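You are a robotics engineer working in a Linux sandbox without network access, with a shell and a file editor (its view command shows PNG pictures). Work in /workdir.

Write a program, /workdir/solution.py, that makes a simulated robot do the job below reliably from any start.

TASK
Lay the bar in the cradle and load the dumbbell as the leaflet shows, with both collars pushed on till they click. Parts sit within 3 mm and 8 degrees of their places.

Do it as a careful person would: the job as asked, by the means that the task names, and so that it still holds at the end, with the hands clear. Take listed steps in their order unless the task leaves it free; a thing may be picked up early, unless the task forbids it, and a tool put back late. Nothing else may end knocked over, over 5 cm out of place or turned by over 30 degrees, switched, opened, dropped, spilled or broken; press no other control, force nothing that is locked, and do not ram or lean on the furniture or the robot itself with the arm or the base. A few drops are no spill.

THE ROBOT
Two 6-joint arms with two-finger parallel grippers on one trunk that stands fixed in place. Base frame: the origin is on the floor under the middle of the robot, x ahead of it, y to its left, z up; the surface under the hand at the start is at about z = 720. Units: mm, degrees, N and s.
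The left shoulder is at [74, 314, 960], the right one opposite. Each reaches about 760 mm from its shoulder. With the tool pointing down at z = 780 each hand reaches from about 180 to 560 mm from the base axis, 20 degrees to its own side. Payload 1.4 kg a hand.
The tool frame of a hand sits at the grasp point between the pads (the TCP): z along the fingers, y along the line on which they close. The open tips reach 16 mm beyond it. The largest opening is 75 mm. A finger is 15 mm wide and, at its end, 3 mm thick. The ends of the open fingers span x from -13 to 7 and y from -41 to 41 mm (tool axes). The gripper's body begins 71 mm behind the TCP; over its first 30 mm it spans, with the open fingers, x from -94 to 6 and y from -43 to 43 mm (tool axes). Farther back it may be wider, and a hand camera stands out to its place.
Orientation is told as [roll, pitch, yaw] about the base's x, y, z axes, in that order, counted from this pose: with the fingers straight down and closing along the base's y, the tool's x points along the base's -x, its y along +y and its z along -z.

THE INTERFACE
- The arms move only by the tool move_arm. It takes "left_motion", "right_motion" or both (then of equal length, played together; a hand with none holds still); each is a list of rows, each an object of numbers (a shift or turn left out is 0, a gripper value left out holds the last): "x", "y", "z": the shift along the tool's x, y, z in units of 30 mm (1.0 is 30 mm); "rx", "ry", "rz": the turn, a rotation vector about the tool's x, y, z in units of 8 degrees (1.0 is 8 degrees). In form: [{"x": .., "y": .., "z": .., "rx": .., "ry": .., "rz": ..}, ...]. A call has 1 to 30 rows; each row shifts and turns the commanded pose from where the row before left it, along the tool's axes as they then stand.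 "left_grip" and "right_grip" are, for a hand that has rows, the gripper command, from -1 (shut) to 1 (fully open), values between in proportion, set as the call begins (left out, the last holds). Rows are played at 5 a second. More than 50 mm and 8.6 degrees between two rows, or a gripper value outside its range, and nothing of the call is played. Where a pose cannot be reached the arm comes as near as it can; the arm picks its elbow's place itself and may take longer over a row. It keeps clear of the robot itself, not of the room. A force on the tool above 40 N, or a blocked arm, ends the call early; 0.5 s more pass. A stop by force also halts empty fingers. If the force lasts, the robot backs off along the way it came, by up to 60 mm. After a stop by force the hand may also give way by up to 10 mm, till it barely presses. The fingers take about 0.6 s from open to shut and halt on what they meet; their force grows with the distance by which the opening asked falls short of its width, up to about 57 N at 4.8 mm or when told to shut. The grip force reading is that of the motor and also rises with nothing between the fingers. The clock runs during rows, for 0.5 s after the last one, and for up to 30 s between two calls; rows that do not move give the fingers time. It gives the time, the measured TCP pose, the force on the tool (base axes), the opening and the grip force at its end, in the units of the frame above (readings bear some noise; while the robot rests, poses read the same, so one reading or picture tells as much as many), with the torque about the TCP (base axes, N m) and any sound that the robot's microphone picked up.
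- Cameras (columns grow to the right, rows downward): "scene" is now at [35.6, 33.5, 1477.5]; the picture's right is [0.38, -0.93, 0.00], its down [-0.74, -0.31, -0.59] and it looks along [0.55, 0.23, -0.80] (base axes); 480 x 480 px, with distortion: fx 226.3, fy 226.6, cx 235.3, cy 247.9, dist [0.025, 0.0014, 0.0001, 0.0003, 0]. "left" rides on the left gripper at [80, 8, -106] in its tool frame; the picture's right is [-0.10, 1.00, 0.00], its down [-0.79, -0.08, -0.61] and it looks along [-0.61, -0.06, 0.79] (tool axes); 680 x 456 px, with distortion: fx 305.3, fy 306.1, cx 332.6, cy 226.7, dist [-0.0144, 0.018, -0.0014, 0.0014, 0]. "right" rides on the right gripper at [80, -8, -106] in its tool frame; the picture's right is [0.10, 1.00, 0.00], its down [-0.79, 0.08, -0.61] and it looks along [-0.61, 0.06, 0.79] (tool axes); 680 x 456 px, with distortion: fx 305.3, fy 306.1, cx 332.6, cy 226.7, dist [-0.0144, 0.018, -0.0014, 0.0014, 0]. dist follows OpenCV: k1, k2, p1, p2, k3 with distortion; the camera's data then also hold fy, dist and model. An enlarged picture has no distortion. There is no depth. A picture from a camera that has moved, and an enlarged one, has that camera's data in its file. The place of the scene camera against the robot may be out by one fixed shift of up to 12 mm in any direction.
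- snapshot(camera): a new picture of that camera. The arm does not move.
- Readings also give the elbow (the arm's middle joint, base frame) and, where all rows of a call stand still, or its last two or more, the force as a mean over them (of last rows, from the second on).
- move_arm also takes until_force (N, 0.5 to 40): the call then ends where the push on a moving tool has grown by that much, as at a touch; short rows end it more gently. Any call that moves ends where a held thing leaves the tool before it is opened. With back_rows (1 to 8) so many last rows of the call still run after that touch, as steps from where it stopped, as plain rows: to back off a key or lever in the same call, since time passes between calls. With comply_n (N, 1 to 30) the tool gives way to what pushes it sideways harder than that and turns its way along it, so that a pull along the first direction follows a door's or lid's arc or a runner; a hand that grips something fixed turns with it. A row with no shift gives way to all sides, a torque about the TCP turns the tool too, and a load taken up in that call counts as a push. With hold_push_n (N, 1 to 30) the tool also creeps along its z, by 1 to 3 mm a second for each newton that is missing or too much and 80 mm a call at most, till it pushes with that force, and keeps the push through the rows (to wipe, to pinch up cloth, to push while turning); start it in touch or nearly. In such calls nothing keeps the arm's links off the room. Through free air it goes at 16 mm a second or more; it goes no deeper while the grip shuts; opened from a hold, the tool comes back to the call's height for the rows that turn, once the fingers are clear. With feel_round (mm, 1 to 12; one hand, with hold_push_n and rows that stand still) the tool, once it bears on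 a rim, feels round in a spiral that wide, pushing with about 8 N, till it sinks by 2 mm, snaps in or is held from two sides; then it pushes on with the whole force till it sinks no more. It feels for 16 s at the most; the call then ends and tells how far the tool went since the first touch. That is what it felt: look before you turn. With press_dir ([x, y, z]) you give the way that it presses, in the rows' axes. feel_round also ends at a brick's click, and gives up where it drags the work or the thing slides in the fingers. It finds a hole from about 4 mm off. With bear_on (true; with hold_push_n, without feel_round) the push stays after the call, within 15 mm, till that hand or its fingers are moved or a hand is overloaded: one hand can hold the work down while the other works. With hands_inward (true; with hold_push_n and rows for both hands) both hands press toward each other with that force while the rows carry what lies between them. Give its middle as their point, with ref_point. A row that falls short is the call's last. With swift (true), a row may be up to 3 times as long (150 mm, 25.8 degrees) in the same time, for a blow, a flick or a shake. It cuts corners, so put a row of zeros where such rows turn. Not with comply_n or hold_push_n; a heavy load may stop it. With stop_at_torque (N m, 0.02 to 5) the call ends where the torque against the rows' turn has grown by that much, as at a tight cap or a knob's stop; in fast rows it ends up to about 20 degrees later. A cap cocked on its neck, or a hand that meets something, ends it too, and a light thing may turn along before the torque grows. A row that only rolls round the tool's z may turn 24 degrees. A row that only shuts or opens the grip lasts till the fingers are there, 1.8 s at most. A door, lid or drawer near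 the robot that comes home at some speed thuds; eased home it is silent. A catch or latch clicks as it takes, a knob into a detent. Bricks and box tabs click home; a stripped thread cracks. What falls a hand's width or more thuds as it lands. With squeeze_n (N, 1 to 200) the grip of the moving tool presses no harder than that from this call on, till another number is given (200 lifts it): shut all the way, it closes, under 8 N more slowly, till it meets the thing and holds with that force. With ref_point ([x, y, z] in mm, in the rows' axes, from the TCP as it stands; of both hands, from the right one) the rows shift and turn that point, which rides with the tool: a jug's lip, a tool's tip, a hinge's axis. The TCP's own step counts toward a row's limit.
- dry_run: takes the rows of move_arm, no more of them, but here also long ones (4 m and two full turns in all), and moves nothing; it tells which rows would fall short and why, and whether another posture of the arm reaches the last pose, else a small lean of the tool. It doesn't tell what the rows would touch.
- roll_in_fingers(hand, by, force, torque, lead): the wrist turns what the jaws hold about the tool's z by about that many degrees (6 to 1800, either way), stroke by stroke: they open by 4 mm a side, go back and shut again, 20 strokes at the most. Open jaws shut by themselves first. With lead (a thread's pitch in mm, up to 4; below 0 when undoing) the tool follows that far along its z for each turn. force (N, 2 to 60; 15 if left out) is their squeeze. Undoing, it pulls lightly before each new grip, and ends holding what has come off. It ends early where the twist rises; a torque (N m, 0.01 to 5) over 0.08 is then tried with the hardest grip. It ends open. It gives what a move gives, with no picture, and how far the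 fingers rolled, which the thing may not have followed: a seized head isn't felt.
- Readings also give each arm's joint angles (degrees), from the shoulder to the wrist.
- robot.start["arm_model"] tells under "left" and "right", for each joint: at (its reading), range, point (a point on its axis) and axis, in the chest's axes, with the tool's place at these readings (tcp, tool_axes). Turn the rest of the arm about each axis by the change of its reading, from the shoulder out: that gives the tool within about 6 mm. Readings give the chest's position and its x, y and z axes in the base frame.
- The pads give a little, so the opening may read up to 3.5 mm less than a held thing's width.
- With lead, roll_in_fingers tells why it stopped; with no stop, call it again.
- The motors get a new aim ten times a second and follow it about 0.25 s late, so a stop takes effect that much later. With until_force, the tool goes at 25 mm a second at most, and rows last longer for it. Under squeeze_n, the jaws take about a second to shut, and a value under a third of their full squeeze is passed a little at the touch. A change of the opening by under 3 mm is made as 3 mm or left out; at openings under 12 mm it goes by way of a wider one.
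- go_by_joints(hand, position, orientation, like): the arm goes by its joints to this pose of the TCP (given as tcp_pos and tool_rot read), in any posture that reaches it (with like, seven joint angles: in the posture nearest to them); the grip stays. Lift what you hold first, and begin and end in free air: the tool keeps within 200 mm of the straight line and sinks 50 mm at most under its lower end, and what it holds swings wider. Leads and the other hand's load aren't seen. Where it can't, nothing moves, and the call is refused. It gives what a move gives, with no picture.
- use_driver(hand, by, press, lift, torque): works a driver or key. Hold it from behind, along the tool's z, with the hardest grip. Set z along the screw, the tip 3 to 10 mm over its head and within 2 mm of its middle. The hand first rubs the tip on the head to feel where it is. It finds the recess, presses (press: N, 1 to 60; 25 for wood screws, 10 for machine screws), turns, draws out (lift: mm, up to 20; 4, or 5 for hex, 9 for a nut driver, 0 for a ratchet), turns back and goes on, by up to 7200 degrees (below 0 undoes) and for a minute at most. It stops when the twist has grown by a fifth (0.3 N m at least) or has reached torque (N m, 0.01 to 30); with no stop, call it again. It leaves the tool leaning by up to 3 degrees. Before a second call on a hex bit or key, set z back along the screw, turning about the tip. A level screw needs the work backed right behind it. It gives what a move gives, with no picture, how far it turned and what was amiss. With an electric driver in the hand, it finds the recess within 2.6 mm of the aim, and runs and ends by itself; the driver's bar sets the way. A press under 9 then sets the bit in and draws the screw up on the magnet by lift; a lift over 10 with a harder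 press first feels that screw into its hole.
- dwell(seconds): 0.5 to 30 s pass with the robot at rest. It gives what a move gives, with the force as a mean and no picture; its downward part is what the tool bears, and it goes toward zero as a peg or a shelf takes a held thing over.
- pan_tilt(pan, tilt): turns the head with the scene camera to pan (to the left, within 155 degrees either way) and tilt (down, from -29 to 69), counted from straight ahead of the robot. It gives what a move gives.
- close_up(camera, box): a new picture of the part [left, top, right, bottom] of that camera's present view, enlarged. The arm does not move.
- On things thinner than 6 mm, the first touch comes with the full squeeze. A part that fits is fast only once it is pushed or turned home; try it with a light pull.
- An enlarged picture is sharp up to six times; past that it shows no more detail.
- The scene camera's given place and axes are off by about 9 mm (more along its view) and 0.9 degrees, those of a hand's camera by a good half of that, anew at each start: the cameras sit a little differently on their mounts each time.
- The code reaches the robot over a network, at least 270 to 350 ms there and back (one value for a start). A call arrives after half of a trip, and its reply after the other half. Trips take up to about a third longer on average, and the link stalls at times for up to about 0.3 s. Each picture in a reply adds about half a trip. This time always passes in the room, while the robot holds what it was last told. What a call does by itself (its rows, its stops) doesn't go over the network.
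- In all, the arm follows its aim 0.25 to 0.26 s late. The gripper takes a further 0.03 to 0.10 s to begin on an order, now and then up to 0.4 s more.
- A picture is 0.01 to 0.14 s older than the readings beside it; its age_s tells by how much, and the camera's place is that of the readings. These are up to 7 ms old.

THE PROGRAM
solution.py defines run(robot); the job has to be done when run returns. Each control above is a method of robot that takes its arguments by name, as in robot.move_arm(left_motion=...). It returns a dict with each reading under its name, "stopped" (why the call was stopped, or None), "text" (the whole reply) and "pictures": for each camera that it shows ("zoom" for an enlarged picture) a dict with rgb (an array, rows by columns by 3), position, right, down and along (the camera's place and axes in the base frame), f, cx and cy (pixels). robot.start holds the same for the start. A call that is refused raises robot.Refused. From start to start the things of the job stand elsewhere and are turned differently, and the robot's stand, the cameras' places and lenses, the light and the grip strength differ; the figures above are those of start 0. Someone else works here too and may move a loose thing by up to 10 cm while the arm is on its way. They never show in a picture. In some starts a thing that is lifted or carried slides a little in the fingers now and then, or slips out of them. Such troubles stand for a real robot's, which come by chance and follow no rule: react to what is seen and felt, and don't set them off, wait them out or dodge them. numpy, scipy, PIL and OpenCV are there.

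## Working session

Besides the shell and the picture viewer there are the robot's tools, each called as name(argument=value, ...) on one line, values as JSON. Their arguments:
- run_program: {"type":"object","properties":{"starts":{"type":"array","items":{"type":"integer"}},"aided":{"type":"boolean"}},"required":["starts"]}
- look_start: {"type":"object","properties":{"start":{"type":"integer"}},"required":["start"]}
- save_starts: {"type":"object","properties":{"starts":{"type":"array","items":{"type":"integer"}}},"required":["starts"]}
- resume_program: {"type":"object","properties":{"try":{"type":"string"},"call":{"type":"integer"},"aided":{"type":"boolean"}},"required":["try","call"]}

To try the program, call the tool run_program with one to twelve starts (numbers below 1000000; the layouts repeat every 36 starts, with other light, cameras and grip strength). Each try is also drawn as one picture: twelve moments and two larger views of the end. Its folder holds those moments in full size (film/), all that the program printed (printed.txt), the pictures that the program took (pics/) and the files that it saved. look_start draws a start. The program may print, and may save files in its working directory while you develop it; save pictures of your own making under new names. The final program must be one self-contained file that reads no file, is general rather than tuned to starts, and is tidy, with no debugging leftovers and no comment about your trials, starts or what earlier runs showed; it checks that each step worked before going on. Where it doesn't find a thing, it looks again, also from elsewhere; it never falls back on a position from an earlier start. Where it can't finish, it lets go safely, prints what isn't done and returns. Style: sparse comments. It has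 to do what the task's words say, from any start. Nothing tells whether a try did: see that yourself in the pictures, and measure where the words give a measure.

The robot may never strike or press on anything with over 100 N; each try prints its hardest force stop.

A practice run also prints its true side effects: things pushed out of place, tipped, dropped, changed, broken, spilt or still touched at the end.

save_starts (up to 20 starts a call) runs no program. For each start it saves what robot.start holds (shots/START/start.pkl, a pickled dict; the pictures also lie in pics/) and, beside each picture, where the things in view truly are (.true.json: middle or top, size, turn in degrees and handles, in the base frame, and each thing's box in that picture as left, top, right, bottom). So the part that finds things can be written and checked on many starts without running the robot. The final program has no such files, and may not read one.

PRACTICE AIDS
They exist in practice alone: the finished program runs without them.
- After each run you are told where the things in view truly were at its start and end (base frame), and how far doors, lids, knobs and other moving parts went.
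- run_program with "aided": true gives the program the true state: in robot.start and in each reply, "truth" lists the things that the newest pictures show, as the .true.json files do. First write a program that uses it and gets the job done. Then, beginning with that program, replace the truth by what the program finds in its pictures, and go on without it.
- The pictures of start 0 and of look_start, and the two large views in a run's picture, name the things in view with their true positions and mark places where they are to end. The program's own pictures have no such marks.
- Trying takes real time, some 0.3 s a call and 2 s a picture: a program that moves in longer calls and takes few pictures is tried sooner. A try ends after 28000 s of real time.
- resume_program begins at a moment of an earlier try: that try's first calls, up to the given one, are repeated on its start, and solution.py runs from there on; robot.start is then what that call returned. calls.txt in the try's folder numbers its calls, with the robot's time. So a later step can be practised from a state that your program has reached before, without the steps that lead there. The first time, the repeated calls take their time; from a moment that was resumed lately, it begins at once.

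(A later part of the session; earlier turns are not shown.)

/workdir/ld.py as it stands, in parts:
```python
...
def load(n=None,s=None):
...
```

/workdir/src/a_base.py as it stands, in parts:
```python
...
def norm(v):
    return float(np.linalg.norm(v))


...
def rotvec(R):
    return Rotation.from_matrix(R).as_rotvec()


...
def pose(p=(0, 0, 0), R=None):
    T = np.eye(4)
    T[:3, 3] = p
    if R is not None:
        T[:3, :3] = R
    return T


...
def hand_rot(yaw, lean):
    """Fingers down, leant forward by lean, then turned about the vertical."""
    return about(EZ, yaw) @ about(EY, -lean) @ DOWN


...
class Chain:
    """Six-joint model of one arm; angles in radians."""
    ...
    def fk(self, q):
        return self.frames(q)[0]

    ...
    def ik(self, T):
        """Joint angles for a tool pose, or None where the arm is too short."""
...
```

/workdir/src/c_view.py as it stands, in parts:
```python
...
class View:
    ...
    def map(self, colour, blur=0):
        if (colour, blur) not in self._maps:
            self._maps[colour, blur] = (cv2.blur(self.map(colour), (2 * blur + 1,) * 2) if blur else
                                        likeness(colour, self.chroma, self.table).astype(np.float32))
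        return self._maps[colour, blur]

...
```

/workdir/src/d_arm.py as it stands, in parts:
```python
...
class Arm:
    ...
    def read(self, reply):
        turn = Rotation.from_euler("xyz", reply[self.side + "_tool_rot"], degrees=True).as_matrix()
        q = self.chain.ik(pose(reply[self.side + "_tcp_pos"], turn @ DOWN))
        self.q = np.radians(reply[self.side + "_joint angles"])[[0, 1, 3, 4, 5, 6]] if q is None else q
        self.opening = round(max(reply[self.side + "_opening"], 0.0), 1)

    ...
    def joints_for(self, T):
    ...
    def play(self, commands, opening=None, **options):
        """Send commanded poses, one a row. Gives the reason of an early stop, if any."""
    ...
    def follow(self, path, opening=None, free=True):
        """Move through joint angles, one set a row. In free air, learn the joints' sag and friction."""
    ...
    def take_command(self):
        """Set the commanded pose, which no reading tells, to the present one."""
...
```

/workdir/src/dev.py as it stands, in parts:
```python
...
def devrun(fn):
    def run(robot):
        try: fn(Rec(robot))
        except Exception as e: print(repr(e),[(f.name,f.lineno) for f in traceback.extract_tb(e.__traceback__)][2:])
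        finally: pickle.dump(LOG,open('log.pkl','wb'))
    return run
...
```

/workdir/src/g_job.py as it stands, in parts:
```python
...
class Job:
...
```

```bash
cd /workdir && cat src/e_world.py src/f_plan.py
```

```text
# ---------------------------------------------------------------- the things on the table

class Thing:
    def __init__(self, filt, name, kind):
        self.filter, self.name, self.kind = filt, name, kind
        self.block = filt.add(np.eye(4), spread(1, 1))
        self.holder, self.known, self.in_slot, self.end = None, False, False, None

    @property
    def T(self):
        return self.holder.T @ self.block.value if self.holder else self.block.value

    @property
    def centre(self):
        return self.T[:3, 3]

    @property
    def axis(self):
        return self.T[:3, 1]

    def rates(self):
        H = self.filter.rows((self.block, adjoint(self.T)))
        return H + self.holder.rates() if self.holder else H

    def put(self, T, cov, rates):
        """Believe the thing to be at T, within cov of a body whose errors have the given rates."""
        self.filter.reset(self.block, T, adjoint(inv(T)) @ rates, cov)
        self.holder, self.known = None, True

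    def pass_to(self, holder, cov):
        T = self.T
        H = adjoint(inv(T)) @ (self.rates() - (holder.rates() if holder else 0))
        self.filter.reset(self.block, inv(holder.T) @ T if holder else T, H, cov)
        self.holder = holder

    def loosen(self, mm, degrees):
        self.filter.loosen(self.block, spread(mm, degrees))


def ways_to_lie(kind, fallen):
    """Height, rotation and covariance of the poses in which a thing may be found."""
    if kind is BAR:
        return [(25, about(EZ, a), spread([5, 7, 5], [3, 0.1, 3])) for a in range(0, 180, 4)]
    if kind is LEAFLET:
        return [(0, about(EZ, a), spread([6, 6, 3], [1, 1, 3])) for a in range(-42, 43, 3)]
    if not kind.radius:
        return [(0, about(EZ, a), spread([4, 4, 0.1], [0.05, 0.05, 3])) for a in range(-90, 90, 6)]
    if not fallen:
        turn = 15 if kind is COLLAR else 5
        return [(kind.slot_height, about(EZ, a), spread([5, 5, 0.5], [1, 0.1, turn])) for a in range(-90, 90, 10)]
    ways = [(kind.half + 2, about(EX, 90), spread([5, 3, 5], [6, 0.1, 6]))]
    for tilt in (0, 30, 60):
        height = kind.radius * np.cos(np.radians(tilt)) + kind.half * np.sin(np.radians(tilt)) + 5
        ways += [(height, about(EZ, a) @ about(EX, tilt), spread(7, [12, 0.1, 12]))
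                 for a in range(0, 360 if tilt else 180, 10 + tilt // 3)]
    return ways


class World:
    """What is known of the things and the cameras."""

    def __init__(self, robot):
        self.robot, self.filter = robot, Filter()
        self.arms = {side: Arm(robot, side, self.filter) for side in ("left", "right")}
        self.head = self.filter.add(np.eye(4), spread([8, 8, 13], 0.8))
        self.whole = {camera: View(camera, p) for camera, p in robot.start["pictures"].items()}
        self.table = {}
        self.cradle, self.bar = self.new("cradle", CRADLE), self.new("bar", BAR)
        self.parts = {kind: [self.new(name, kind) for _ in range(2)]
                      for name, kind in (("blue plate", BLUE), ("yellow plate", YELLOW), ("collar", COLLAR))}
        self.leaflet, self.bar_rest = self.new("leaflet", LEAFLET), self.new("bar rest", BAR_REST)
        self.marks = [self.cradle, *sum(self.parts.values(), []), self.bar, self.bar_rest]

    def new(self, name, kind):
        return Thing(self.filter, name, kind)

    @property
    def things(self):
        return [t for t in self.marks + [self.leaflet] if t.known]

    def eye(self, view):
        arm = self.arms.get(view.camera)
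        return arm.camera if arm else view.told @ self.head.value

    def eye_rates(self, view):
        arm = self.arms.get(view.camera)
        H = self.filter.rows((arm.mount if arm else self.head, adjoint(self.eye(view))))
        return H + arm.rates() if arm else H

    def take(self, camera, points=None):
        """A new picture, enlarged round the given points if there are any."""
        if points is None:
            view = self.whole[camera] = View(camera, self.robot.snapshot(camera=camera)["pictures"][camera])
        else:
            whole = self.whole[camera]
            uv = whole.project(apply(inv(self.eye(whole)), points)).clip(0, whole.size)
            size = whole.size * np.clip((np.ptp(uv, axis=0) / whole.size).max() + 0.05, 1 / 6, 1)
            corner = ((uv.min(0) + uv.max(0) - size) / 2).clip(0, whole.size - size)
            reply = self.robot.close_up(camera=camera, box=np.r_[corner, corner + size].round().astype(int).tolist())
            view = View(camera, reply["pictures"]["zoom"])
        return self.adopt(view)

    def adopt(self, view):
        """Bring the arm's state up to the picture and find the table's colour in it."""
        if view.camera in self.arms:
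            self.arms[view.camera].sync(view)
        grid = box(np.arange(260, 680, 9), np.arange(-260, 480, 9), [TABLE])
        eye = self.eye(view)
        grid = grid[view.shows(apply(inv(eye), grid))]
        grid = grid[~self.hidden(eye[:3, 3], grid, self.screens())]
        view.table = self.table.get(view.camera, np.array([-0.32, 0.07, 4.9]))
        if len(grid) > 40:
            colours = sample(view.chroma, view.project(apply(inv(eye), grid))[None])[0]
            for tolerance in (0.1 if view.camera in self.table else 0.22, 0.1):
                near = (abs(colours - view.table) < [tolerance, 0.07, 1.0]).all(1)
                if near.sum() > 30:
                    view.table = self.table[view.camera] = np.median(colours[near], axis=0)
        return view

    def screens(self, but=None):
        """What may hide a thing's outline: bodies before it, and those of its colour behind it."""
        found = [(hand_shape(round(arm.opening)), inv(arm.T), 0.5 if but and but.holder is arm else 2.5, 1.0)
                 for arm in self.arms.values()]
        return found + [(t.kind.shape, inv(t.T), 0.8, 3.0 if but and t.kind is but.kind else 1.0)
                        for t in self.things if t is not but]

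    @staticmethod
    def hidden(eye, points, screens):
        hidden = np.zeros(len(points), bool)
        for shape, into, grow, far in screens:
            hidden |= shape.hides(apply(into, eye), apply(into, points), grow, far)
        return hidden

    def outliner(self, view, thing):
        """Gives the visible outline of a thing for its pose in the camera's frame."""
        eye, screens = self.eye(view), self.screens(thing)
        floor = TABLE + (thing.kind.slot_height * 0.55 if thing.in_slot else -50)

        def outline(M):
            points, normals = thing.kind.shape.outline(inv(M)[:3, 3])
            X = apply(M, points)
            keep = view.shows(X) & (apply(eye, X)[:, 2] > floor)
            keep[keep] = ~self.hidden(eye[:3, 3], apply(eye, X[keep]), screens)
            return points[keep], normals[keep]
        return outline

    def register(self, view):
        """Line a picture up with all things at once, where the camera's place among them is vague."""
        def in_room(thing):
            outline, T = self.outliner(view, thing), thing.T

            def placed(M):
                points, normals = outline(M @ T)
                return apply(T, points), normals @ T[:3, :3].T
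            return placed

        things = [t for t in self.marks if t.known and not t.holder]
        outlines, M = [(t.kind.colour, in_room(t)) for t in things], inv(self.eye(view))
        H = np.mean([t.rates() for t in things], axis=0) - self.eye_rates(view)
        H[3:] = -self.eye_rates(view)[3:]
        H[:3] -= np.mean([np.cross(t.centre, t.rates()[3:].T).T for t in things], axis=0)
        prior = H @ self.filter.cov @ H.T
        moved = rough_fit(view, M, prior, outlines)
        if moved is not None:
            info = np.linalg.inv(prior)
            for _, outline in outlines:
                _, normals, rates = image_outline(view, M @ twist(moved), outline)
                J = np.einsum("ni,nij->nj", normals, rates)
                J /= np.linalg.norm(J[:, :3], axis=1, keepdims=True)
                info += J.T @ J / max(len(J), 150) / 3 ** 2
            self.filter.update(H, prior, moved, np.linalg.inv(info))

    def measure(self, view, colour, T, rates, size, outline, least):
        """Fit one body to a picture and take the result in. Gives its support, or None if not in view."""
        M = inv(self.eye(view)) @ T
        H = adjoint(inv(T)) @ (rates - self.eye_rates(view))
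        depth = np.r_[inv(M)[:3, 3] * 0.12 / size, 0, 0, 0]
        prior = H @ self.filter.cov @ H.T + spread(0.15, 20 / size) + np.outer(depth, depth)
        found = fit_outline(view, colour, M, prior, outline)
        if found is None:
            return None
        moved, posterior, support = found
        if moved @ np.linalg.solve(prior, moved) > 50:
            return 0.0
        if support >= least:
            self.filter.update(H, prior, moved, posterior)
        return support

    def observe(self, view, thing):
        kind = thing.kind
        least = 0.5 if kind in (BAR, BAR_REST) else 0.7
        support = self.measure(view, kind.colour, thing.T, thing.rates(), kind.shape.radius,
                               self.outliner(view, thing), least)
        thing.merit = support
        return None if support is None else bool(support >= least)

    def observe_fingers(self, view):
        arm = self.arms[view.camera]

        def outline(M):
            points, normals = finger_shape(arm.opening).outline(inv(M)[:3, 3])
            keep = (points[:, 2] > -40) & view.shows(apply(M, points))
            return points[keep], normals[keep]
        return (self.measure(view, "finger", arm.T, arm.rates(), 80, outline, 0.75) or 0) >= 0.75

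    def look(self, camera, first=(), points=None):
        """Take a picture and fit all that it shows. Gives for each thing True, False or None (not in view)."""
        view = self.take(camera, points)
        order = [*first, *(t for t in self.marks if t not in first)]
        return {t: self.observe(view, t) if t.known else None for t in order}

    def search(self, view, thing, area, fallen=False):
        """Seek a thing anywhere in an area (x and y limits) of the table."""
        kind, eye = thing.kind, self.eye(view)
        thing.known, thing.holder, thing.in_slot = False, None, bool(kind.slot_height) and not fallen
        into, outline = inv(eye), self.outliner(view, thing)
        rivals = [t for t in self.things if t.kind.colour == kind.colour or t.kind is LEAFLET]
        middle = kind.shape.points.mean(0)
        shifts = box(*[np.arange(-42, 42, 4)] * 2, [0])
        tries = []
        for cell in box(*(np.arange(low + 42, high + 42, 84) for low, high in area), [TABLE]):
            for height, R, cov in ways_to_lie(kind, fallen):
                T = pose(cell + height * EZ, R)
                X = apply(into, apply(T, middle) + shifts)
                scale = view.f / max(X[:, 2].mean(), 100)
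                near = sample(view.map(kind.colour, int(8 * scale) * 2), view.project(X)[None])[0] > 0.2
                near &= view.shows(X)
                if not near.any():
                    continue
                points, normals = kind.shape.outline(apply(inv(T), eye[:3, 3]))
                skip = len(points) // 80 + 1
                uv = view.project(apply(into, apply(T, points[::skip]) + shifts[near, None]))
                merit = view.contrast(kind.colour, uv, unit((normals[::skip] @ (into @ T)[:3, :3].T)[:, :2]), 4 * scale)
                for rival in rivals:
                    merit -= rival.kind.shape.distance(apply(inv(rival.T), apply(T, middle) + shifts[near])) < 6
                tries.append((merit.max(), shifted(T, shifts[near][merit.argmax()]), cov))
        best = (0.0, None, None)
        for _, T, cov in sorted(tries, key=lambda t: -t[0])[:10]:
            found = fit_outline(view, kind.colour, into @ T, cov + spread(2, 0.3), outline)
            if found:
                T = T @ twist(found[0])
                points, normals = outline(into @ T)
                share = len(points) / len(kind.shape.outline(apply(inv(T), eye[:3, 3]))[0])
                if share > 0.3:
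                    merit = view.contrast(kind.colour, view.project(apply(into @ T, points))[None],
                                          unit((normals @ (into @ T)[:3, :3].T)[:, :2]), 2.5)[0]
                    best = max(best, (merit * found[2] * min(1, share + 0.4), T, cov), key=lambda b: b[0])
        thing.merit = best[0]
        if best[0] < (0.08 if kind.colour in ("paper", "wood") else 0.25):
            return False
        _, T, cov = best
        if not fallen and kind is not BAR:
            height, ray = ways_to_lie(kind, False)[0][0], T[:3, 3] - eye[:3, 3]
            T = pose(T[:3, 3] + ray * (TABLE + height - T[2, 3]) / ray[2], rot(EZ * np.arctan2(T[1, 0], T[0, 0])))
        # An error of the camera moves the find along the table.
        ray = T[:3, 3] - eye[:3, 3]
        flat = np.zeros((6, 6))
        flat[:3, :3], flat[5, 5] = np.eye(3) - np.outer(ray, EZ) / ray[2], 1
        at = pose(T[:3, 3])
        thing.put(T, cov, adjoint(at) @ flat @ adjoint(inv(at)) @ self.eye_rates(view))
        return True


# ---------------------------------------------------------------- planning

class Hold:
    """How a round thing lies in the hand: its centre and its axis in the tool frame."""

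    def __init__(self, at, along, width=0.0, cost=0.0):
        self.at, self.along, self.width, self.cost = np.array(at, float), unit(along), width, cost

    def hand(self, centre, axis, roll):
        """The tool pose for the thing's centre and axis, rolled about the axis from fingers down."""
        def frame(first, down):
            side = unit(np.cross(first, down if abs(first @ down) < 0.95 else EX))
            return np.c_[first, side, np.cross(first, side)]
        R = about(axis, roll) @ frame(axis, -EZ) @ frame(self.along, EZ).T
        return pose(centre - R @ self.at, R)


def holds(kind):
    if kind is BAR:
        alongs = [(pitch, about(EY, pitch) @ EX) for pitch in (0, 15, -15, 30, -30, 40)]
        return [Hold([-3, 0, 4] + s * along, along, 2 * GRIP, abs(pitch) / 8 + abs(s) / 2)
                for pitch, along in alongs for s in range(-24, 25, 8)]
    if kind is COLLAR:
        return [Hold([-4.5, 0, 9], about(EY, 35) @ -EX, 2 * kind.radius, 2), Hold([-2, 0, 8], EX, 2 * kind.radius)]
    spots = [(-2, 40, 0), (12, 39, 2), (22, 35, 5)] if kind is BLUE else [(-2, 32, 0), (12, 31, 2), (23, 16, 5)]
    return [Hold([x, 0, z], EY, 2 * kind.half, cost) for x, z, cost in spots]


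def seat(kind):
    """How far from the bar's middle a part's centre belongs."""
    order = [BLUE, YELLOW, COLLAR]
    return SHOULDER + sum(2 * k.half for k in order[:order.index(kind)]) + kind.half


class Planner:
    """Reach and clearance of one arm among the things as they now lie."""

    def __init__(self, world, arm):
        self.world, self.arm, self.solve = world, arm, arm.solver()
        self.bodies = [(t, inv(t.T), apply(t.T, t.kind.shape.few)) for t in world.things if t.holder is not arm]

    def strain(self, *poses):
        """A cost that grows near the ends of the joints and of the reach."""
        worst = 0.0
        for q in map(self.solve, poses):
            margin = self.arm.chain.margin(q)
            if margin < 3:
                return np.inf
            worst = max(worst, max(0.0, 25 - margin) ** 2 / 25)
        return worst

    def clearance(self, T, opening, but=(), carried=None):
        """The least distance of the hand, and of what it carries, from the table and the things."""
        shapes = [(self.arm.shape(opening), T)]
        if carried:
            shapes.append((carried.kind.shape, T @ carried.block.value))
        # Behind the fingers, the hand stays over the low clutter that is not modelled.
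        body = shapes[0][0].few[shapes[0][0].few[:, 2] < -60]
        least = apply(T, body)[:, 2].min() - TABLE - 30
        for shape, at in shapes:
            points = apply(at, shape.few)
            least = min(least, points[:, 2].min() - TABLE + 3)
            for thing, into, others in self.bodies:
                if thing not in but:
                    near = apply(into, points)
                    near = near[np.linalg.norm(near, axis=1) < thing.kind.shape.radius + 45]
                    if len(near):
                        least = min(least, thing.kind.shape.distance(near).min(),
                                    shape.distance(apply(inv(at), others)).min())
        return least

    def placements(self, kind, hold, end):
        """Costs, axis signs and rolls with which a thing so held can go to its place, best first."""
        cradle = self.world.cradle.T
        middle, axis = apply(cradle, SEAT_HEIGHT * EZ), cradle[:3, 1]
        if kind is BAR:
            centres = [middle, middle + 45 * EZ]
            fingers = apply(inv(cradle) @ hold.hand(middle, axis, 0), self.arm.shape(hold.width).few)
            if CRADLE.shape.distance(fingers).min() < 3:
                return []
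        else:
            centres = [middle + axis * end * y for y in (seat(kind) - 5, BAR_END + kind.half + 25)]
        found = []
        for sign in (-end,) if kind is COLLAR else (1, -1):
            for roll in range(-60, 61, 5):
                poses = [hold.hand(centre, sign * axis, roll) for centre in centres]
                lean = -sign * roll
                cost = self.strain(*poses) + ((lean - (30 if kind in (BLUE, YELLOW) else 5)) / 20) ** 2
                if cost < np.inf and apply(poses[0], self.arm.shape(hold.width).few)[:, 2].min() > TABLE + 40:
                    found.append((cost, sign, roll))
        return sorted(found)

    def grasp(self, thing, end):
        """The best cost, hold, axis sign and roll for taking a thing to an end of the bar."""
        options = []
        for hold in holds(thing.kind):
            ways = self.placements(thing.kind, hold, end)
            for sign in (1, -1) if ways else ():
                for roll in range(-75, 76, 5):
                    T = hold.hand(thing.centre, sign * thing.axis, roll)
                    cost = self.strain(T, shifted(T, 45 * EZ), T @ pose(-50 * EZ))
                    cost += hold.cost + ways[0][0] + (roll / (30 if thing.kind in (BLUE, YELLOW) else 15)) ** 2
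                    options.append((cost, hold, sign, roll, T))
        best = (np.inf, None, 0, 0)
        for cost, hold, sign, roll, T in sorted(options, key=lambda o: o[0]):
            if cost >= best[0]:
                break
            room = min(self.clearance(T @ pose(-back * EZ), hold.width + 10, [thing]) for back in (0, 25, 50))
            cost += max(0.0, 9 - room) ** 2 / 3
            if room > -2 and cost < best[0]:
                best = (cost, hold, sign, roll)
        return best

    def route(self, goal):
        """Joint angles, one set a row, of a free way to a pose."""
        arm = self.arm
        ends = [(arm.T, arm.q), (goal, arm.joints_for(goal))]
        rooms = [self.clearance(T, arm.opening, carried=arm.held) for T, _ in ends]

        def raised(T, q, height):
            inward = unit((arm.chain.point[0] - T[:3, 3]) * [1, 1, 0])
            for back in (0, 15, 30, 60):
                over = self.solve(shifted(T, max(0, height - T[2, 3]) * EZ + back * inward))
                if arm.chain.margin(over) > 3:
                    return over
            return q

        best = (-np.inf, None)
        for height in range(int(min(T[2, 3] for T, _ in ends)), 1030, 25):
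            stops = [arm.q, raised(*ends[0], height), raised(*ends[1], height), ends[1][1]]
            path = []
            for a, b in zip(stops, stops[1:]):
                n = int(max(gap(arm.chain.fk(a), arm.chain.fk(b))[0] / 22, abs(b - a).max() / 0.085) + 0.9)
                path += [a + (b - a) * (k + 1) / n for k in range(n)]
            spare = 0.0
            for T in map(arm.pose_at, path):
                wanted = min(22, *(room - 3 + 0.2 * gap(T, E)[0] for room, (E, _) in zip(rooms, ends)))
                spare = min(spare, self.clearance(T, arm.opening, carried=arm.held) - wanted)
                if spare < best[0]:
                    break
            if spare > best[0] + 1:
                best = (spare, path or stops[-1:])
            if spare > -3:
                break
        if best[0] < -18:
            raise Trouble(f"there is no free way for the {arm.side} arm")
        return best[1]
```

```bash
cd /workdir && cat src/g_job.py src/dev.py build.sh exp.py show.py; ls; ls runs | tail -30
```

```text
# ---------------------------------------------------------------- the job

WORK_AREA = ((230, 700), (-340, 660))


class Job:
    def __init__(self, robot):
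        self.robot = robot
        self.world = World(robot)
        self.left, self.right = self.world.arms.values()
        self.calibrated = set()

    # ---- moving and looking

    def travel(self, arm, T, opening=None):
        arm.follow(Planner(self.world, arm).route(T), opening)

    def park(self, arm):
        T = pose([170, 540 * arm.sign, 1000], hand_rot(50 * arm.sign, 0))
        if gap(arm.T, T)[0] > 50:
            self.travel(arm, T)

    def survey(self):
        world = self.world
        self.robot.pan_tilt(pan=10, tilt=56)
        world.take("scene")
        view = world.take("scene", box([260, 800], [-340, 620], [TABLE]))
        world.search(view, world.leaflet, ((500, 830), (-50, 400)))
        for thing in [world.bar, *world.marks]:
            if not thing.known:
                world.search(view, thing, WORK_AREA)

    def calibrate(self, arm):
        """Learn how the arm's readings and its camera are off, from views of the things."""
        world = self.world
        if arm in self.calibrated:
            return
        plates = [t.centre for t in world.parts[BLUE if arm is self.left else YELLOW] if t.known]
        middle = np.mean([world.cradle.centre, world.cradle.centre, *plates], axis=0) * [1, 1, 0] + (TABLE + 30) * EZ
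        heading = np.degrees(np.arctan2(*(middle - arm.chain.point[0])[1::-1]))
        for turn, lean, distance in ((0, 35, 200), (25 * arm.sign, 25, 150)):
            T = pose(middle, hand_rot(heading / 2 + turn, lean)) @ pose([0, 0, -distance])
            self.travel(arm, T, OPEN)
            view = world.take(arm.side)
            world.observe_fingers(view)
            world.register(view)
            for thing in world.marks:
                if thing.known:
                    world.observe(view, thing)
        self.calibrated.add(arm)

    def pick(self, arm, thing, end):
        world = self.world
        _, hold, sign, roll = Planner(world, arm).grasp(thing, end)
        if hold is None:
            raise Trouble(f"the {thing.name} cannot be gripped")

        def grasp(back=0):
            return hold.hand(thing.centre, sign * thing.axis, roll) @ pose(-back * EZ)
        self.travel(arm, grasp(75), OPEN)
        thing.loosen(1, [1, 0, 1])
        if not world.look(arm.side, [thing])[thing]:
            raise Trouble(f"the {thing.name} is not where it was")
        _, hold, sign, roll = Planner(world, arm).grasp(thing, end)
        self.travel(arm, grasp(45))
        if not world.look(arm.side, [thing])[thing]:
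            raise Trouble(f"the {thing.name} is not where it was")
        arm.slide(grasp(30), opening=hold.width + 12)
        arm.settle(grasp(30), 1.0)
        arm.slide(grasp(), 6)
        world.look(arm.side, [thing])
        arm.settle(grasp(), 0.8)
        arm.grip(0)
        print(thing.name, "opening", arm.opening)
        if abs(arm.opening + 1.5 - hold.width) > 4:
            raise Trouble(f"the fingers missed the {thing.name}")
        thing.pass_to(arm, spread(1, [2, 0, 2]))
        arm.held, thing.in_slot = thing, False
        arm.bears = thing.kind.weight
        arm.slide(shifted(arm.T, 45 * EZ), 6)
        thing.loosen(1, [2, 0, 2])
        if not world.look(arm.side, [thing])[thing]:
            raise Trouble(f"the {thing.name} is not in the hand")
        return hold

    def carrier(self, arm, hold, end):
        """Gives the tool pose that has the held thing at a place given in the cradle's axes."""
        _, sign, roll = Planner(self.world, arm).placements(arm.held.kind, hold, end)[0]

        def at(x=0.0, y=0.0, z=0.0):
            held, cradle = arm.held.block.value, self.world.cradle.T
            now = Hold(held[:3, 3], held[:3, 1] * np.sign(held[:3, 1] @ hold.along))
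            return now.hand(apply(cradle, [x, y, SEAT_HEIGHT + z]), sign * cradle[:3, 1], roll)
        return at

    def release(self, arm, opening):
        thing = arm.held
        arm.push, arm.bears, arm.way = np.zeros(3), 0, np.zeros(6)
        arm.follow([arm.q], free=False)
        thing.pass_to(None, spread(0.5, [1, 0, 1]))
        arm.held = None
        arm.grip(opening)

    def offset(self, thing):
        """A thing's centre from the middle of the bar's seat, in the cradle's axes."""
        return apply(inv(self.world.cradle.T), thing.centre) - SEAT_HEIGHT * EZ

    def nudge(self, arm, by, step=2.0):
        """Move the hand in touch, by a shift in the cradle's axes."""
        arm.slide(shifted(arm.T, self.world.cradle.T[:3, :3] @ by), step, free=False)

    def lay_bar(self, arm, hold):
        world, bar = self.world, self.world.bar
        at = self.carrier(arm, hold, 0)
        self.travel(arm, at(z=50))
        world.look(arm.side, [bar])
        arm.slide(at(z=28), 5)
        world.look(arm.side, [bar])
        arm.settle(at(z=28), 0.5)
        self.nudge(arm, -self.offset(bar)[2] * EZ)
        print("bar", self.offset(bar))
        for sweep in (4, -6, 9, -12):
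            if self.offset(bar)[2] < 7:
                break
            now = self.offset(bar)
            arm.bears = BAR.weight - 1.5
            arm.follow(arm.line(at(y=sweep, z=now[2] - 6), 0.7, at(y=now[1], z=now[2] - 6)), free=False)
            print("sweep", sweep, self.offset(bar))
        arm.bears = 1
        arm.slide(at(z=0), 3, free=False)
        print("bar", self.offset(bar))
        world.look(arm.side, [bar])
        arm.bears = 0
        self.release(arm, 45)
        arm.slide(arm.T @ pose(-45 * EZ), 8)
        bar.loosen(2, [2, 0, 2])
        world.look(arm.side, [bar])
        print("bar", self.offset(bar))

    def thread(self, arm, hold, end):
        world, thing = self.world, arm.held
        kind, at = thing.kind, self.carrier(arm, hold, end)
        mouth = BAR_END + kind.half
        self.travel(arm, at(y=end * (mouth + 22)))
        thing.loosen(1, [1, 0, 1])
        world.look(arm.side, [thing])
        arm.slide(at(y=end * (mouth + 6)), 4)
        world.look(arm.side, [thing])
        arm.settle(at(y=end * (mouth + 6)), 0.5)
        self.nudge(arm, -18 * end * EY)
        world.look(arm.side, [thing])
        print(thing.name, self.offset(thing), mouth - 12)
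        goal = seat(kind) + (10 if kind is YELLOW else -1)
        inward = -end * world.cradle.axis
        arm.heard = ""
        arm.slide(at(y=end * goal), 3, free=False)
        for force in (3, 6, 10, 14, 18, 22, 26) if kind is COLLAR else (2, 4):
            print("   ", force, self.offset(thing), "click" in arm.heard)
            if "click" in arm.heard:
                break
            arm.push = force * inward
            arm.slide(at(y=end * goal), 3, free=False)
            if kind is YELLOW:
                break
        world.look(arm.side, [thing])
        print(thing.name, self.offset(thing), goal)
        self.release(arm, hold.width + 5)
        arm.slide(arm.T @ pose(-50 * EZ), 6)
        thing.loosen(2, [2, 0, 2])
        world.look(arm.side, [thing])
        print(thing.name, self.offset(thing))
        thing.end = end

    def run(self):
        world = self.world
        for arm in (self.left, self.right):
            arm.take_command()
            self.park(arm)
        self.survey()
        self.calibrate(self.left)
        self.lay_bar(self.left, self.pick(self.left, world.bar, 0))
        for kind, end, arm in ((BLUE, -1, self.left), (BLUE, 1, self.left), (YELLOW, 1, self.left),
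                               (YELLOW, -1, self.right), (COLLAR, -1, self.right), (COLLAR, 1, self.left)):
            self.park(self.right if arm is self.left else self.left)
            self.calibrate(arm)
            thing = max((t for t in world.parts[kind] if t.end is None), key=lambda t: end * t.centre[1])
            self.thread(arm, self.pick(arm, thing, end), end)
        self.park(self.left)
import pickle, time, traceback
np.set_printoptions(precision=2,suppress=True,linewidth=170)
LOG=[]
class Rec:
    def __init__(s, robot):
        s._r=robot; s.start=robot.start; s.Refused=robot.Refused; s.n=0; s.truth=robot.start.get('truth')
        LOG.append(('start',{},s._strip(robot.start)))
    def _strip(s,r):
        d={k:v for k,v in r.items() if k not in('pictures',)}
        d['pictures']={c:{k:v for k,v in p.items() if k!='rgb'} for c,p in r.get('pictures',{}).items()}
        return d
    def __getattr__(s,name):
        f=getattr(s._r,name)
        def g(**kw):
            r=f(**kw); s.n+=1
            if r.get('truth'): s.truth=r['truth']
            LOG.append((name,kw,s._strip(r)))
            return r
        return g
def note(tag,**kw): LOG.append(('note',tag,kw))
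def devrun(fn):
    def run(robot):
        try: fn(Rec(robot))
        except Exception as e: print(repr(e),[(f.name,f.lineno) for f in traceback.extract_tb(e.__traceback__)][2:])
        finally: pickle.dump(LOG,open('log.pkl','wb'))
    return run
def _overlay(w,view):
    im=view.rgb.clip(0,255).astype(np.uint8)[...,::-1].copy(); eye=w.eye(view)
    for t in w.things:
        M=inv(eye)@t.T; p,_=w.outliner(view,t)(M)
        for u,v in view.project(apply(M,p))[::2]+0.5: im[int(v),int(u)]=(0,255,0)
    return im
def _hook():
    look=World.look; follow=Arm.follow; observe=World.observe; take=World.take
    def _take(w,camera,points=None):
        w._view=take(w,camera,points); return w._view
    def _look(w,camera,*a,**k):
        r=look(w,camera,*a,**k)
        cv2.imwrite('ov_%03d.jpg'%w.robot.n,_overlay(w,w._view),[1,92])
        note('look',n=w.robot.n,camera=camera,things=[(t.name,t.T.copy(),getattr(t,'merit',None)) for t in w.marks],truth=w.robot.truth,arm={s:a.T for s,a in w.arms.items()})
        return r
    def _follow(a,path,*x,**k):
        try: return follow(a,path,*x,**k)
        finally: note('follow',n=a.robot.n,side=a.side,want=path[-1],got=a.q.copy(),wantT=a.pose_at(path[-1]),gotT=a.T,way=a.way.copy(),lead=a.lead.copy(),rows=len(path),held=a.held and a.held.name)
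    World.look=_look; Arm.follow=_follow; World.take=_take
_hook()
#!/bin/bash
cd /workdir; cat src/[a-h]_*.py src/dev.py ${1:-exp.py} > solution.py; python3 -c "import solution"
def main(robot):
    Job(robot).run()
run=devrun(main)
import sys; from ld import *; import solution as S
log,pics=load(sys.argv[1],sys.argv[2]); lo,hi=(int(sys.argv[3]),int(sys.argv[4])) if len(sys.argv)>3 else (0,9999)
what=sys.argv[5] if len(sys.argv)>5 else 'fl'
from t10 import truthworld
C=truthworld(int(sys.argv[2])%36).cradle.centre+[0,0,S.SEAT_HEIGHT]
n=0
for e in log[1:]:
    if e[0]!='note':
        n+=1; last=e
        if lo<=n<=hi:
            if e[2].get('stopped'): print(n,'STOP',e[2]['stopped'])
            x=[l for l in e[2].get('text','').split('\n') if any(w in l.lower() for w in ('sound','click','thud','heard'))]
            if x: print(n,x)
        continue
    k=e[2]
    if not lo<=n<=hi: continue
    if e[1]=='follow' and 'f' in what:
        print(n,k['side'][0],k['rows'],'to',k['wantT'][:3,3].round(),'err',(k['gotT']-k['wantT'])[:3,3].round(1),np.degrees(k['got']-k['want']).round(1),*(('F',np.round(last[2][k['side']+'_force']),last[2][k['side']+'_opening']) if 'F' in what else ()))
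    if e[1]=='look' and 'l' in what:
        out=[]; Ci=S.inv(k['things'][0][1])
        for x in k['truth'] or []:
            c=np.array(x['centre'])-C
            m=[(S.apply(Ci,t[1][:3,3])-[0,0,S.SEAT_HEIGHT]-c,t) for t in k['things'] if t[0]!='bar rest' and t[0].split()[0] in x['name'] and 'rope' not in x['name'] and 'rest' not in x['name']]
            if m:
                d,t=min(m,key=lambda a:S.norm(a[0]))
                if S.norm(t[1][:3,3]-k['arm'].get(k['camera'],np.eye(4))[:3,3])<(135 if t[0]=='bar' else 62): out.append(f"{t[0][:3]}{c.round(1)} e{d.round(1)}")
        print(n,'LOOK',' '.join(f"{t[0][:3]}{t[2]*100:.0f}" for t in k['things'][:-1] if t[2] is not None),'|',' '.join(out))
build.sh
exp.py
exp1.py
fing.py
fr.py
geo.py
ld.py
mont.py
ortho0.py
pics
runs
shots
show.py
solution.py
src
start0
t1.py
t10.py
t11.py
t12.py
t2.py
t3.py
t4.py
t5.py
t6.py
t7.py
t8.py
t9.py
tab.py
tmp
002_start1
004_start0
005_start0
006_start10
007_start10
008_start10
009_start12
009_start2
009_start24
009_start28
009_start33
009_start8
010_start11
011_start11
012_start13
012_start30
013_start13
013_start30
```

```bash
cd /workdir && cat ld.py | head -50 && cat > exp2.py <<'EOF'
def main(robot):
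    job=Job(robot); arm=job.left; arm.take_command()
    rng=np.random.default_rng(1); R=np.radians; out=open('res.txt','w')
    def P(*a): print(*a,file=out,flush=True)
    F=R([0.3,1.3,0.65,0.8,0.55,0.65])
    def go(aims): arm.play(map(arm.chain.fk,aims))
    def mm(q): return norm(arm.chain.fk(q)[:3,3]-arm.chain.fk(arm.q)[:3,3])
    for p,yaw in (([500,300,860],0),([480,20,860],0)):
        q0=arm.joints_for(pose(p,hand_rot(yaw,30)))
        arm.follow([arm.q+(q0-arm.q)*(k+1)/14 for k in range(14)])
        for mode,delta in (('step',0.5),('step',1.0),('ramp',0.6),('ramp',1.2),('dither',0.4)):
            q=q0+R(rng.normal(size=6)*0.5); s=rng.choice([-1,1],6); c=np.zeros(6); d=R(delta)
            P(mode,delta,s)
            for k in range(4):
                back=[q+c-s*(d+F)]*3
                if mode=='step': aims=back+[q+c+s*F]*4+[q+c]
                elif mode=='ramp': aims=back+[q+c+s*(F-d*x) for x in (0.67,0.33,0,0,0,0)]+[q+c]
                else: aims=[q+c+s*(-1)**i*(F+d*(1-i/5)) for i in range(9) for _ in range(2)]+[q+c]
                go(aims); e=arm.q-q; c-=e
                P('   ',np.degrees(e).round(2),round(mm(q),2))
        for lead in (1,0.7,0):
            a=arm.q.copy(); go([q+c+s*F*lead]*2); b=arm.q.copy(); arm.read(robot.dwell(seconds=5))
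            P('creep',lead,np.degrees(b-a).round(2)*s,np.degrees(arm.q-b).round(2)*s)
run=devrun(main)
EOF
./build.sh exp2.py
```

```text
import pickle,glob,cv2,numpy as np,os,json
np.set_printoptions(precision=2,suppress=True,linewidth=170)
def rundir(n=None,s=None):
    ds=sorted(glob.glob('/workdir/runs/*'))
    if n is None: return ds[-1]
    return [d for d in ds if int(os.path.basename(d).split('_')[0])==int(n) and (s is None or d.endswith('start%d'%int(s)))][0]
class Pic(dict):
    def __missing__(s,k):
        if k=='rgb':
            return cv2.imread(s['file'])[...,::-1].copy()
        raise KeyError(k)
def load(n=None,s=None):
    d=rundir(n,s); log=pickle.load(open(d+'/log.pkl','rb'))
    files=sorted(glob.glob(d+'/pics/*.png'),key=lambda f:int(os.path.basename(f).split('_')[0]))
    pics=[]; last=log[0][2]
    last['pictures']={c:Pic(p,file=f'{d}/pics/000_{c}.png') for c,p in last['pictures'].items()}
    for i,e in enumerate(log[1:]):
        if e[0]=='note': continue
        if 'clock' in e[2]: last=e[2]
        for c,p in list(e[2]['pictures'].items()):
            e[2]['pictures'][c]=Pic(p,camera=e[1].get('camera'),kind=c,box=e[1].get('box'),reading=last,truth=e[2].get('truth'),index=i+1)
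            pics.append(e[2]['pictures'][c])
    for p,f in zip(pics[::-1],files[::-1]): p['file']=f
    return log,pics
class Fake:
    class Refused(Exception): pass
    def __init__(s,log): s.start=log[0][2]
def draw(S,w,view,things=None,scale=2,fingers=False):
    im=cv2.resize(view.rgb.clip(0,255).astype(np.uint8)[...,::-1],None,fx=scale,fy=scale,interpolation=cv2.INTER_CUBIC)
    eye=w.eye(view)
    for t in (things or w.things):
        if not t.known: continue
        M=S.inv(eye)@t.T
        p,_=w.outliner(view,t)(M)
        for u,v in (view.project(S.apply(M,p))+0.5)*scale: 
            if 0<=v<im.shape[0] and 0<=u<im.shape[1]: im[int(v),int(u)]=(0,255,0)
    if view.camera in w.arms:
        a=w.arms[view.camera]; M=S.inv(eye)@a.T
        p,_=S.finger_shape(a.opening).outline(S.inv(M)[:3,3])
        for u,v in (view.project(S.apply(M,p))+0.5)*scale: 
            if 0<=v<im.shape[0] and 0<=u<im.shape[1]: im[int(v),int(u)]=(255,0,255)
    return im
```

run_program(starts=[10])

```text
start 10: the program ran to its end; ended at 172 s after 55 calls; force stops 0; side effects: none; picture: runs/014_start10/film.png
truly, at the start (base frame, mm): dumbbell bar middle [427.0, 93.0, 741.0], turned -87.0 degrees; blue weight plate middle [371.0, 308.0, 778.0], turned 2.0 degrees; yellow weight plate middle [507.0, -115.0, 767.0], turned 152.0 degrees; blue weight plate middle [373.0, 248.0, 778.0], turned 2.0 degrees; yellow weight plate middle [478.0, -168.0, 767.0], turned 152.0 degrees; red collar middle [371.0, 368.0, 752.0], turned 2.0 degrees; red collar middle [445.0, -218.0, 752.0], turned -28.0 degrees; plate rest middle [475.0, -166.0, 732.0], turned -118.0 degrees; plate rest middle [375.0, 308.0, 735.0], turned -88.0 degrees; orange wound rope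 middle [451.0, -400.0, 736.0], turned -92.0 degrees; bar rest middle [350.0, 40.0, 737.0], turned -90.0 degrees; white rope tray middle [374.0, -545.0, 745.0], turned -90.0 degrees
truly, at the end (base frame, mm): dumbbell bar middle [427.0, 93.0, 741.0], turned -87.0 degrees; blue weight plate middle [371.0, 308.0, 778.0], turned 2.0 degrees; yellow weight plate middle [507.0, -115.0, 767.0], turned 152.0 degrees; blue weight plate middle [373.0, 248.0, 778.0], turned 2.0 degrees; yellow weight plate middle [478.0, -168.0, 767.0], turned 152.0 degrees; red collar middle [371.0, 368.0, 752.0], turned 2.0 degrees; red collar middle [445.0, -218.0, 752.0], turned -28.0 degrees; bar rest middle [350.0, 40.0, 737.0], turned -90.0 degrees; plate rest middle [475.0, -166.0, 732.0], turned -118.0 degrees; leaflet middle [769.0, 116.0, 853.0], turned -87.0 degrees; orange wound rope middle [451.0, -400.0, 736.0], turned -92.0 degrees; plate rest middle [375.0, 308.0, 735.0], turned -88.0 degrees; white rope tray middle [374.0, -545.0, 745.0], turned -90.0 degrees
```

```bash
cd /workdir && cat runs/014_start10/res.txt
```

```text
step 0.5 [-1  1 -1 -1  1  1]
    [ 0.06  0.26 -0.02  0.04 -0.24 -0.02] 2.2
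    [-0.01  0.22  0.39 -0.14  0.08  0.01] 4.18
    [-0.05 -0.11 -0.18  0.37 -0.14 -0.03] 1.28
    [-0.08 -0.17 -0.19 -0.46  0.05 -0.06] 4.5
step 1.0 [-1 -1  1 -1 -1 -1]
    [ 0.    0.03 -0.06  0.    0.1  -0.24] 0.55
    [ 0.1  -0.06 -0.17  0.21  0.05  0.02] 1.25
    [ 0.04  0.34 -0.22  0.16  0.03 -0.03] 1.57
    [ 0.01 -0.1   0.14 -0.06 -0.04  0.03] 0.49
ramp 0.6 [ 1  1 -1  1 -1  1]
    [-0.2   0.13  0.43 -0.09  0.11  0.12] 4.31
    [ 0.06  0.19 -0.21  0.19  0.09 -0.1 ] 0.56
    [-0.05 -0.18  0.13 -0.27 -0.01  0.06] 1.3
    [ 0.    0.21 -0.2   0.26  0.11  0.11] 0.88
ramp 1.2 [-1  1  1  1 -1 -1]
    [ 0.05  0.23  0.14  0.06  0.14 -0.22] 2.9
    [ 0.13 -0.04 -0.15  0.12  0.16  0.2 ] 1.23
    [-0.06  0.26 -0.28  0.04 -0.07 -0.05] 1.14
    [ 0.05 -0.13  0.3  -0.15 -0.02 -0.13] 1.15
dither 0.4 [ 1 -1 -1  1  1  1]
    [-0.03  0.21  0.06  0.13 -0.08 -0.17] 2.34
    [ 0.06 -0.03 -0.13 -0.06  0.11  0.17] 1.44
    [ 0.07 -0.04  0.17 -0.14  0.01 -0.17] 0.67
    [-0.11  0.13 -0.15  0.01 -0.18  0.02] 0.71
creep 1 [0.1  0.09 0.01 0.5  0.05 0.09] [0.01 0.1  0.02 0.02 0.01 0.01]
creep 0.7 [-0.01 -0.01  0.04  0.03 -0.01 -0.01] [ 0.01  0.08 -0.06 -0.08  0.01  0.01]
creep 0 [-0.12 -0.05  0.16  0.21 -0.01 -0.02] [-0.    0.02 -0.08 -0.06 -0.   -0.  ]
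step 0.5 [ 1 -1  1  1 -1 -1]
    [-0.17  0.53 -0.2   0.21  0.07 -0.09] 4.08
    [-0.03 -0.03 -0.1  -0.2   0.09 -0.05] 1.75
    [ 0.   -0.08 -0.06  0.28  0.05  0.12] 0.93
    [-0.    0.01  0.41 -0.53  0.03 -0.05] 1.68
step 1.0 [ 1 -1  1  1 -1  1]
    [-0.03  0.8  -0.41  0.35  0.29  0.1 ] 4.95
    [-0.14 -0.39  0.15 -0.09 -0.18  0.04] 2.6
    [-0.04 -0.16  0.25 -0.25  0.07  0.09] 0.55
    [-0.07  0.08 -0.12  0.05 -0.23 -0.15] 0.31
ramp 0.6 [ 1 -1 -1 -1 -1  1]
    [-0.1   0.43  0.03  0.28 -0.02  0.3 ] 4.65
    [-0.02  0.09  0.02 -0.21  0.23 -0.3 ] 1.2
    [-0.01  0.11 -0.19  0.21 -0.01  0.11] 0.16
    [-0.04 -0.12  0.22 -0.18  0.04  0.11] 0.41
ramp 1.2 [-1  1 -1  1 -1 -1]
    [ 0.1   0.14  0.19  0.31  0.17 -0.03] 3.55
    [-0.04 -0.05  0.02 -0.18 -0.   -0.04] 0.92
    [ 0.05 -0.25  0.1  -0.03 -0.14 -0.21] 1.7
    [-0.1   0.01  0.13 -0.13 -0.23  0.06] 0.8
dither 0.4 [-1 -1  1 -1 -1  1]
    [-0.08  0.42 -0.13 -0.03 -0.3   0.03] 2.9
    [ 0.01 -0.26  0.09  0.21 -0.06 -0.04] 1.69
    [ 0.02 -0.04  0.07  0.01  0.12 -0.12] 0.45
    [-0.02 -0.04  0.05 -0.04  0.02  0.16] 0.21
creep 1 [ 0.22  0.12  0.1   0.1   0.18 -0.06] [-0.   -0.04 -0.19 -0.18 -0.05  0.1 ]
creep 0.7 [-0.07  0.09  0.16  0.17 -0.04 -0.05] [ 0.    0.04  0.04  0.    0.   -0.  ]
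creep 0 [-0.07 -0.04 -0.03  0.03  0.02 -0.03] [ 0.01 -0.1  -0.17 -0.07  0.   -0.01]
```

```bash
cd /workdir && cat > t13.py <<'EOF'
from ld import *; import solution as S
from scipy.spatial.transform import Rotation
log,pics=load(14,10)
ch=S.Chain(log[0][2],'left'); D=[]
for e in log[1:]:
    if e[0]=='note' or 'left_tcp_pos' not in e[2]: continue
    r=e[2]; qr=np.radians(r['left_joint angles'])[[0,1,3,4,5,6]]
    T=S.pose(r['left_tcp_pos'],Rotation.from_euler('xyz',r['left_tool_rot'],degrees=True).as_matrix()@S.DOWN)
    F=ch.fk(qr)
    D.append(np.r_[np.degrees(ch.ik(T)-qr),T[:3,3]-F[:3,3],np.degrees(S.rotvec(T[:3,:3]@F[:3,:3].T))])
    if len(D)>47: print(e[0],r['left_joint angles'],r['left_tcp_pos'],r['left_tool_rot'],r['clock'])
D=np.array(D); print(D.mean(0).round(3),'\n',D.std(0).round(3))
EOF
python3 t13.py
```

```text
move_arm [36.9, 40.2, 0.0, 77.4, 36.7, 107.9, 32.5] [482.0, 19.2, 869.8] [0.0, -31.0, -0.3] 146.1
move_arm [36.8, 40.2, 0.0, 77.3, 36.7, 107.7, 32.7] [482.3, 18.9, 869.9] [-0.3, -31.0, 0.1] 150.7
move_arm [36.6, 40.1, 0.0, 77.3, 36.6, 107.7, 32.7] [483.2, 20.1, 870.4] [-0.5, -31.0, 0.3] 151.9
dwell [36.6, 40.1, 0.0, 77.3, 36.6, 107.7, 32.8] [483.4, 20.0, 870.9] [-0.5, -31.0, 0.4] 157.7
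move_arm [36.7, 40.1, 0.0, 77.4, 36.5, 107.7, 32.7] [483.1, 19.6, 871.0] [-0.5, -31.1, 0.3] 158.9
dwell [36.7, 40.0, 0.0, 77.4, 36.5, 107.7, 32.7] [483.0, 19.7, 871.1] [-0.5, -31.1, 0.3] 164.7
move_arm [36.7, 40.1, 0.0, 77.3, 36.6, 107.7, 32.7] [482.8, 19.1, 870.9] [-0.5, -31.1, 0.2] 165.9
dwell [36.7, 40.1, 0.0, 77.3, 36.6, 107.7, 32.7] [483.2, 18.9, 870.9] [-0.5, -31.1, 0.2] 171.7
[-0.03 -0.   -0.02  0.01 -0.01 -0.03  0.1   0.13  0.1   0.    0.   -0.  ] 
 [0.03 0.05 0.07 0.07 0.04 0.04 0.23 0.26 0.29 0.04 0.05 0.05]
```

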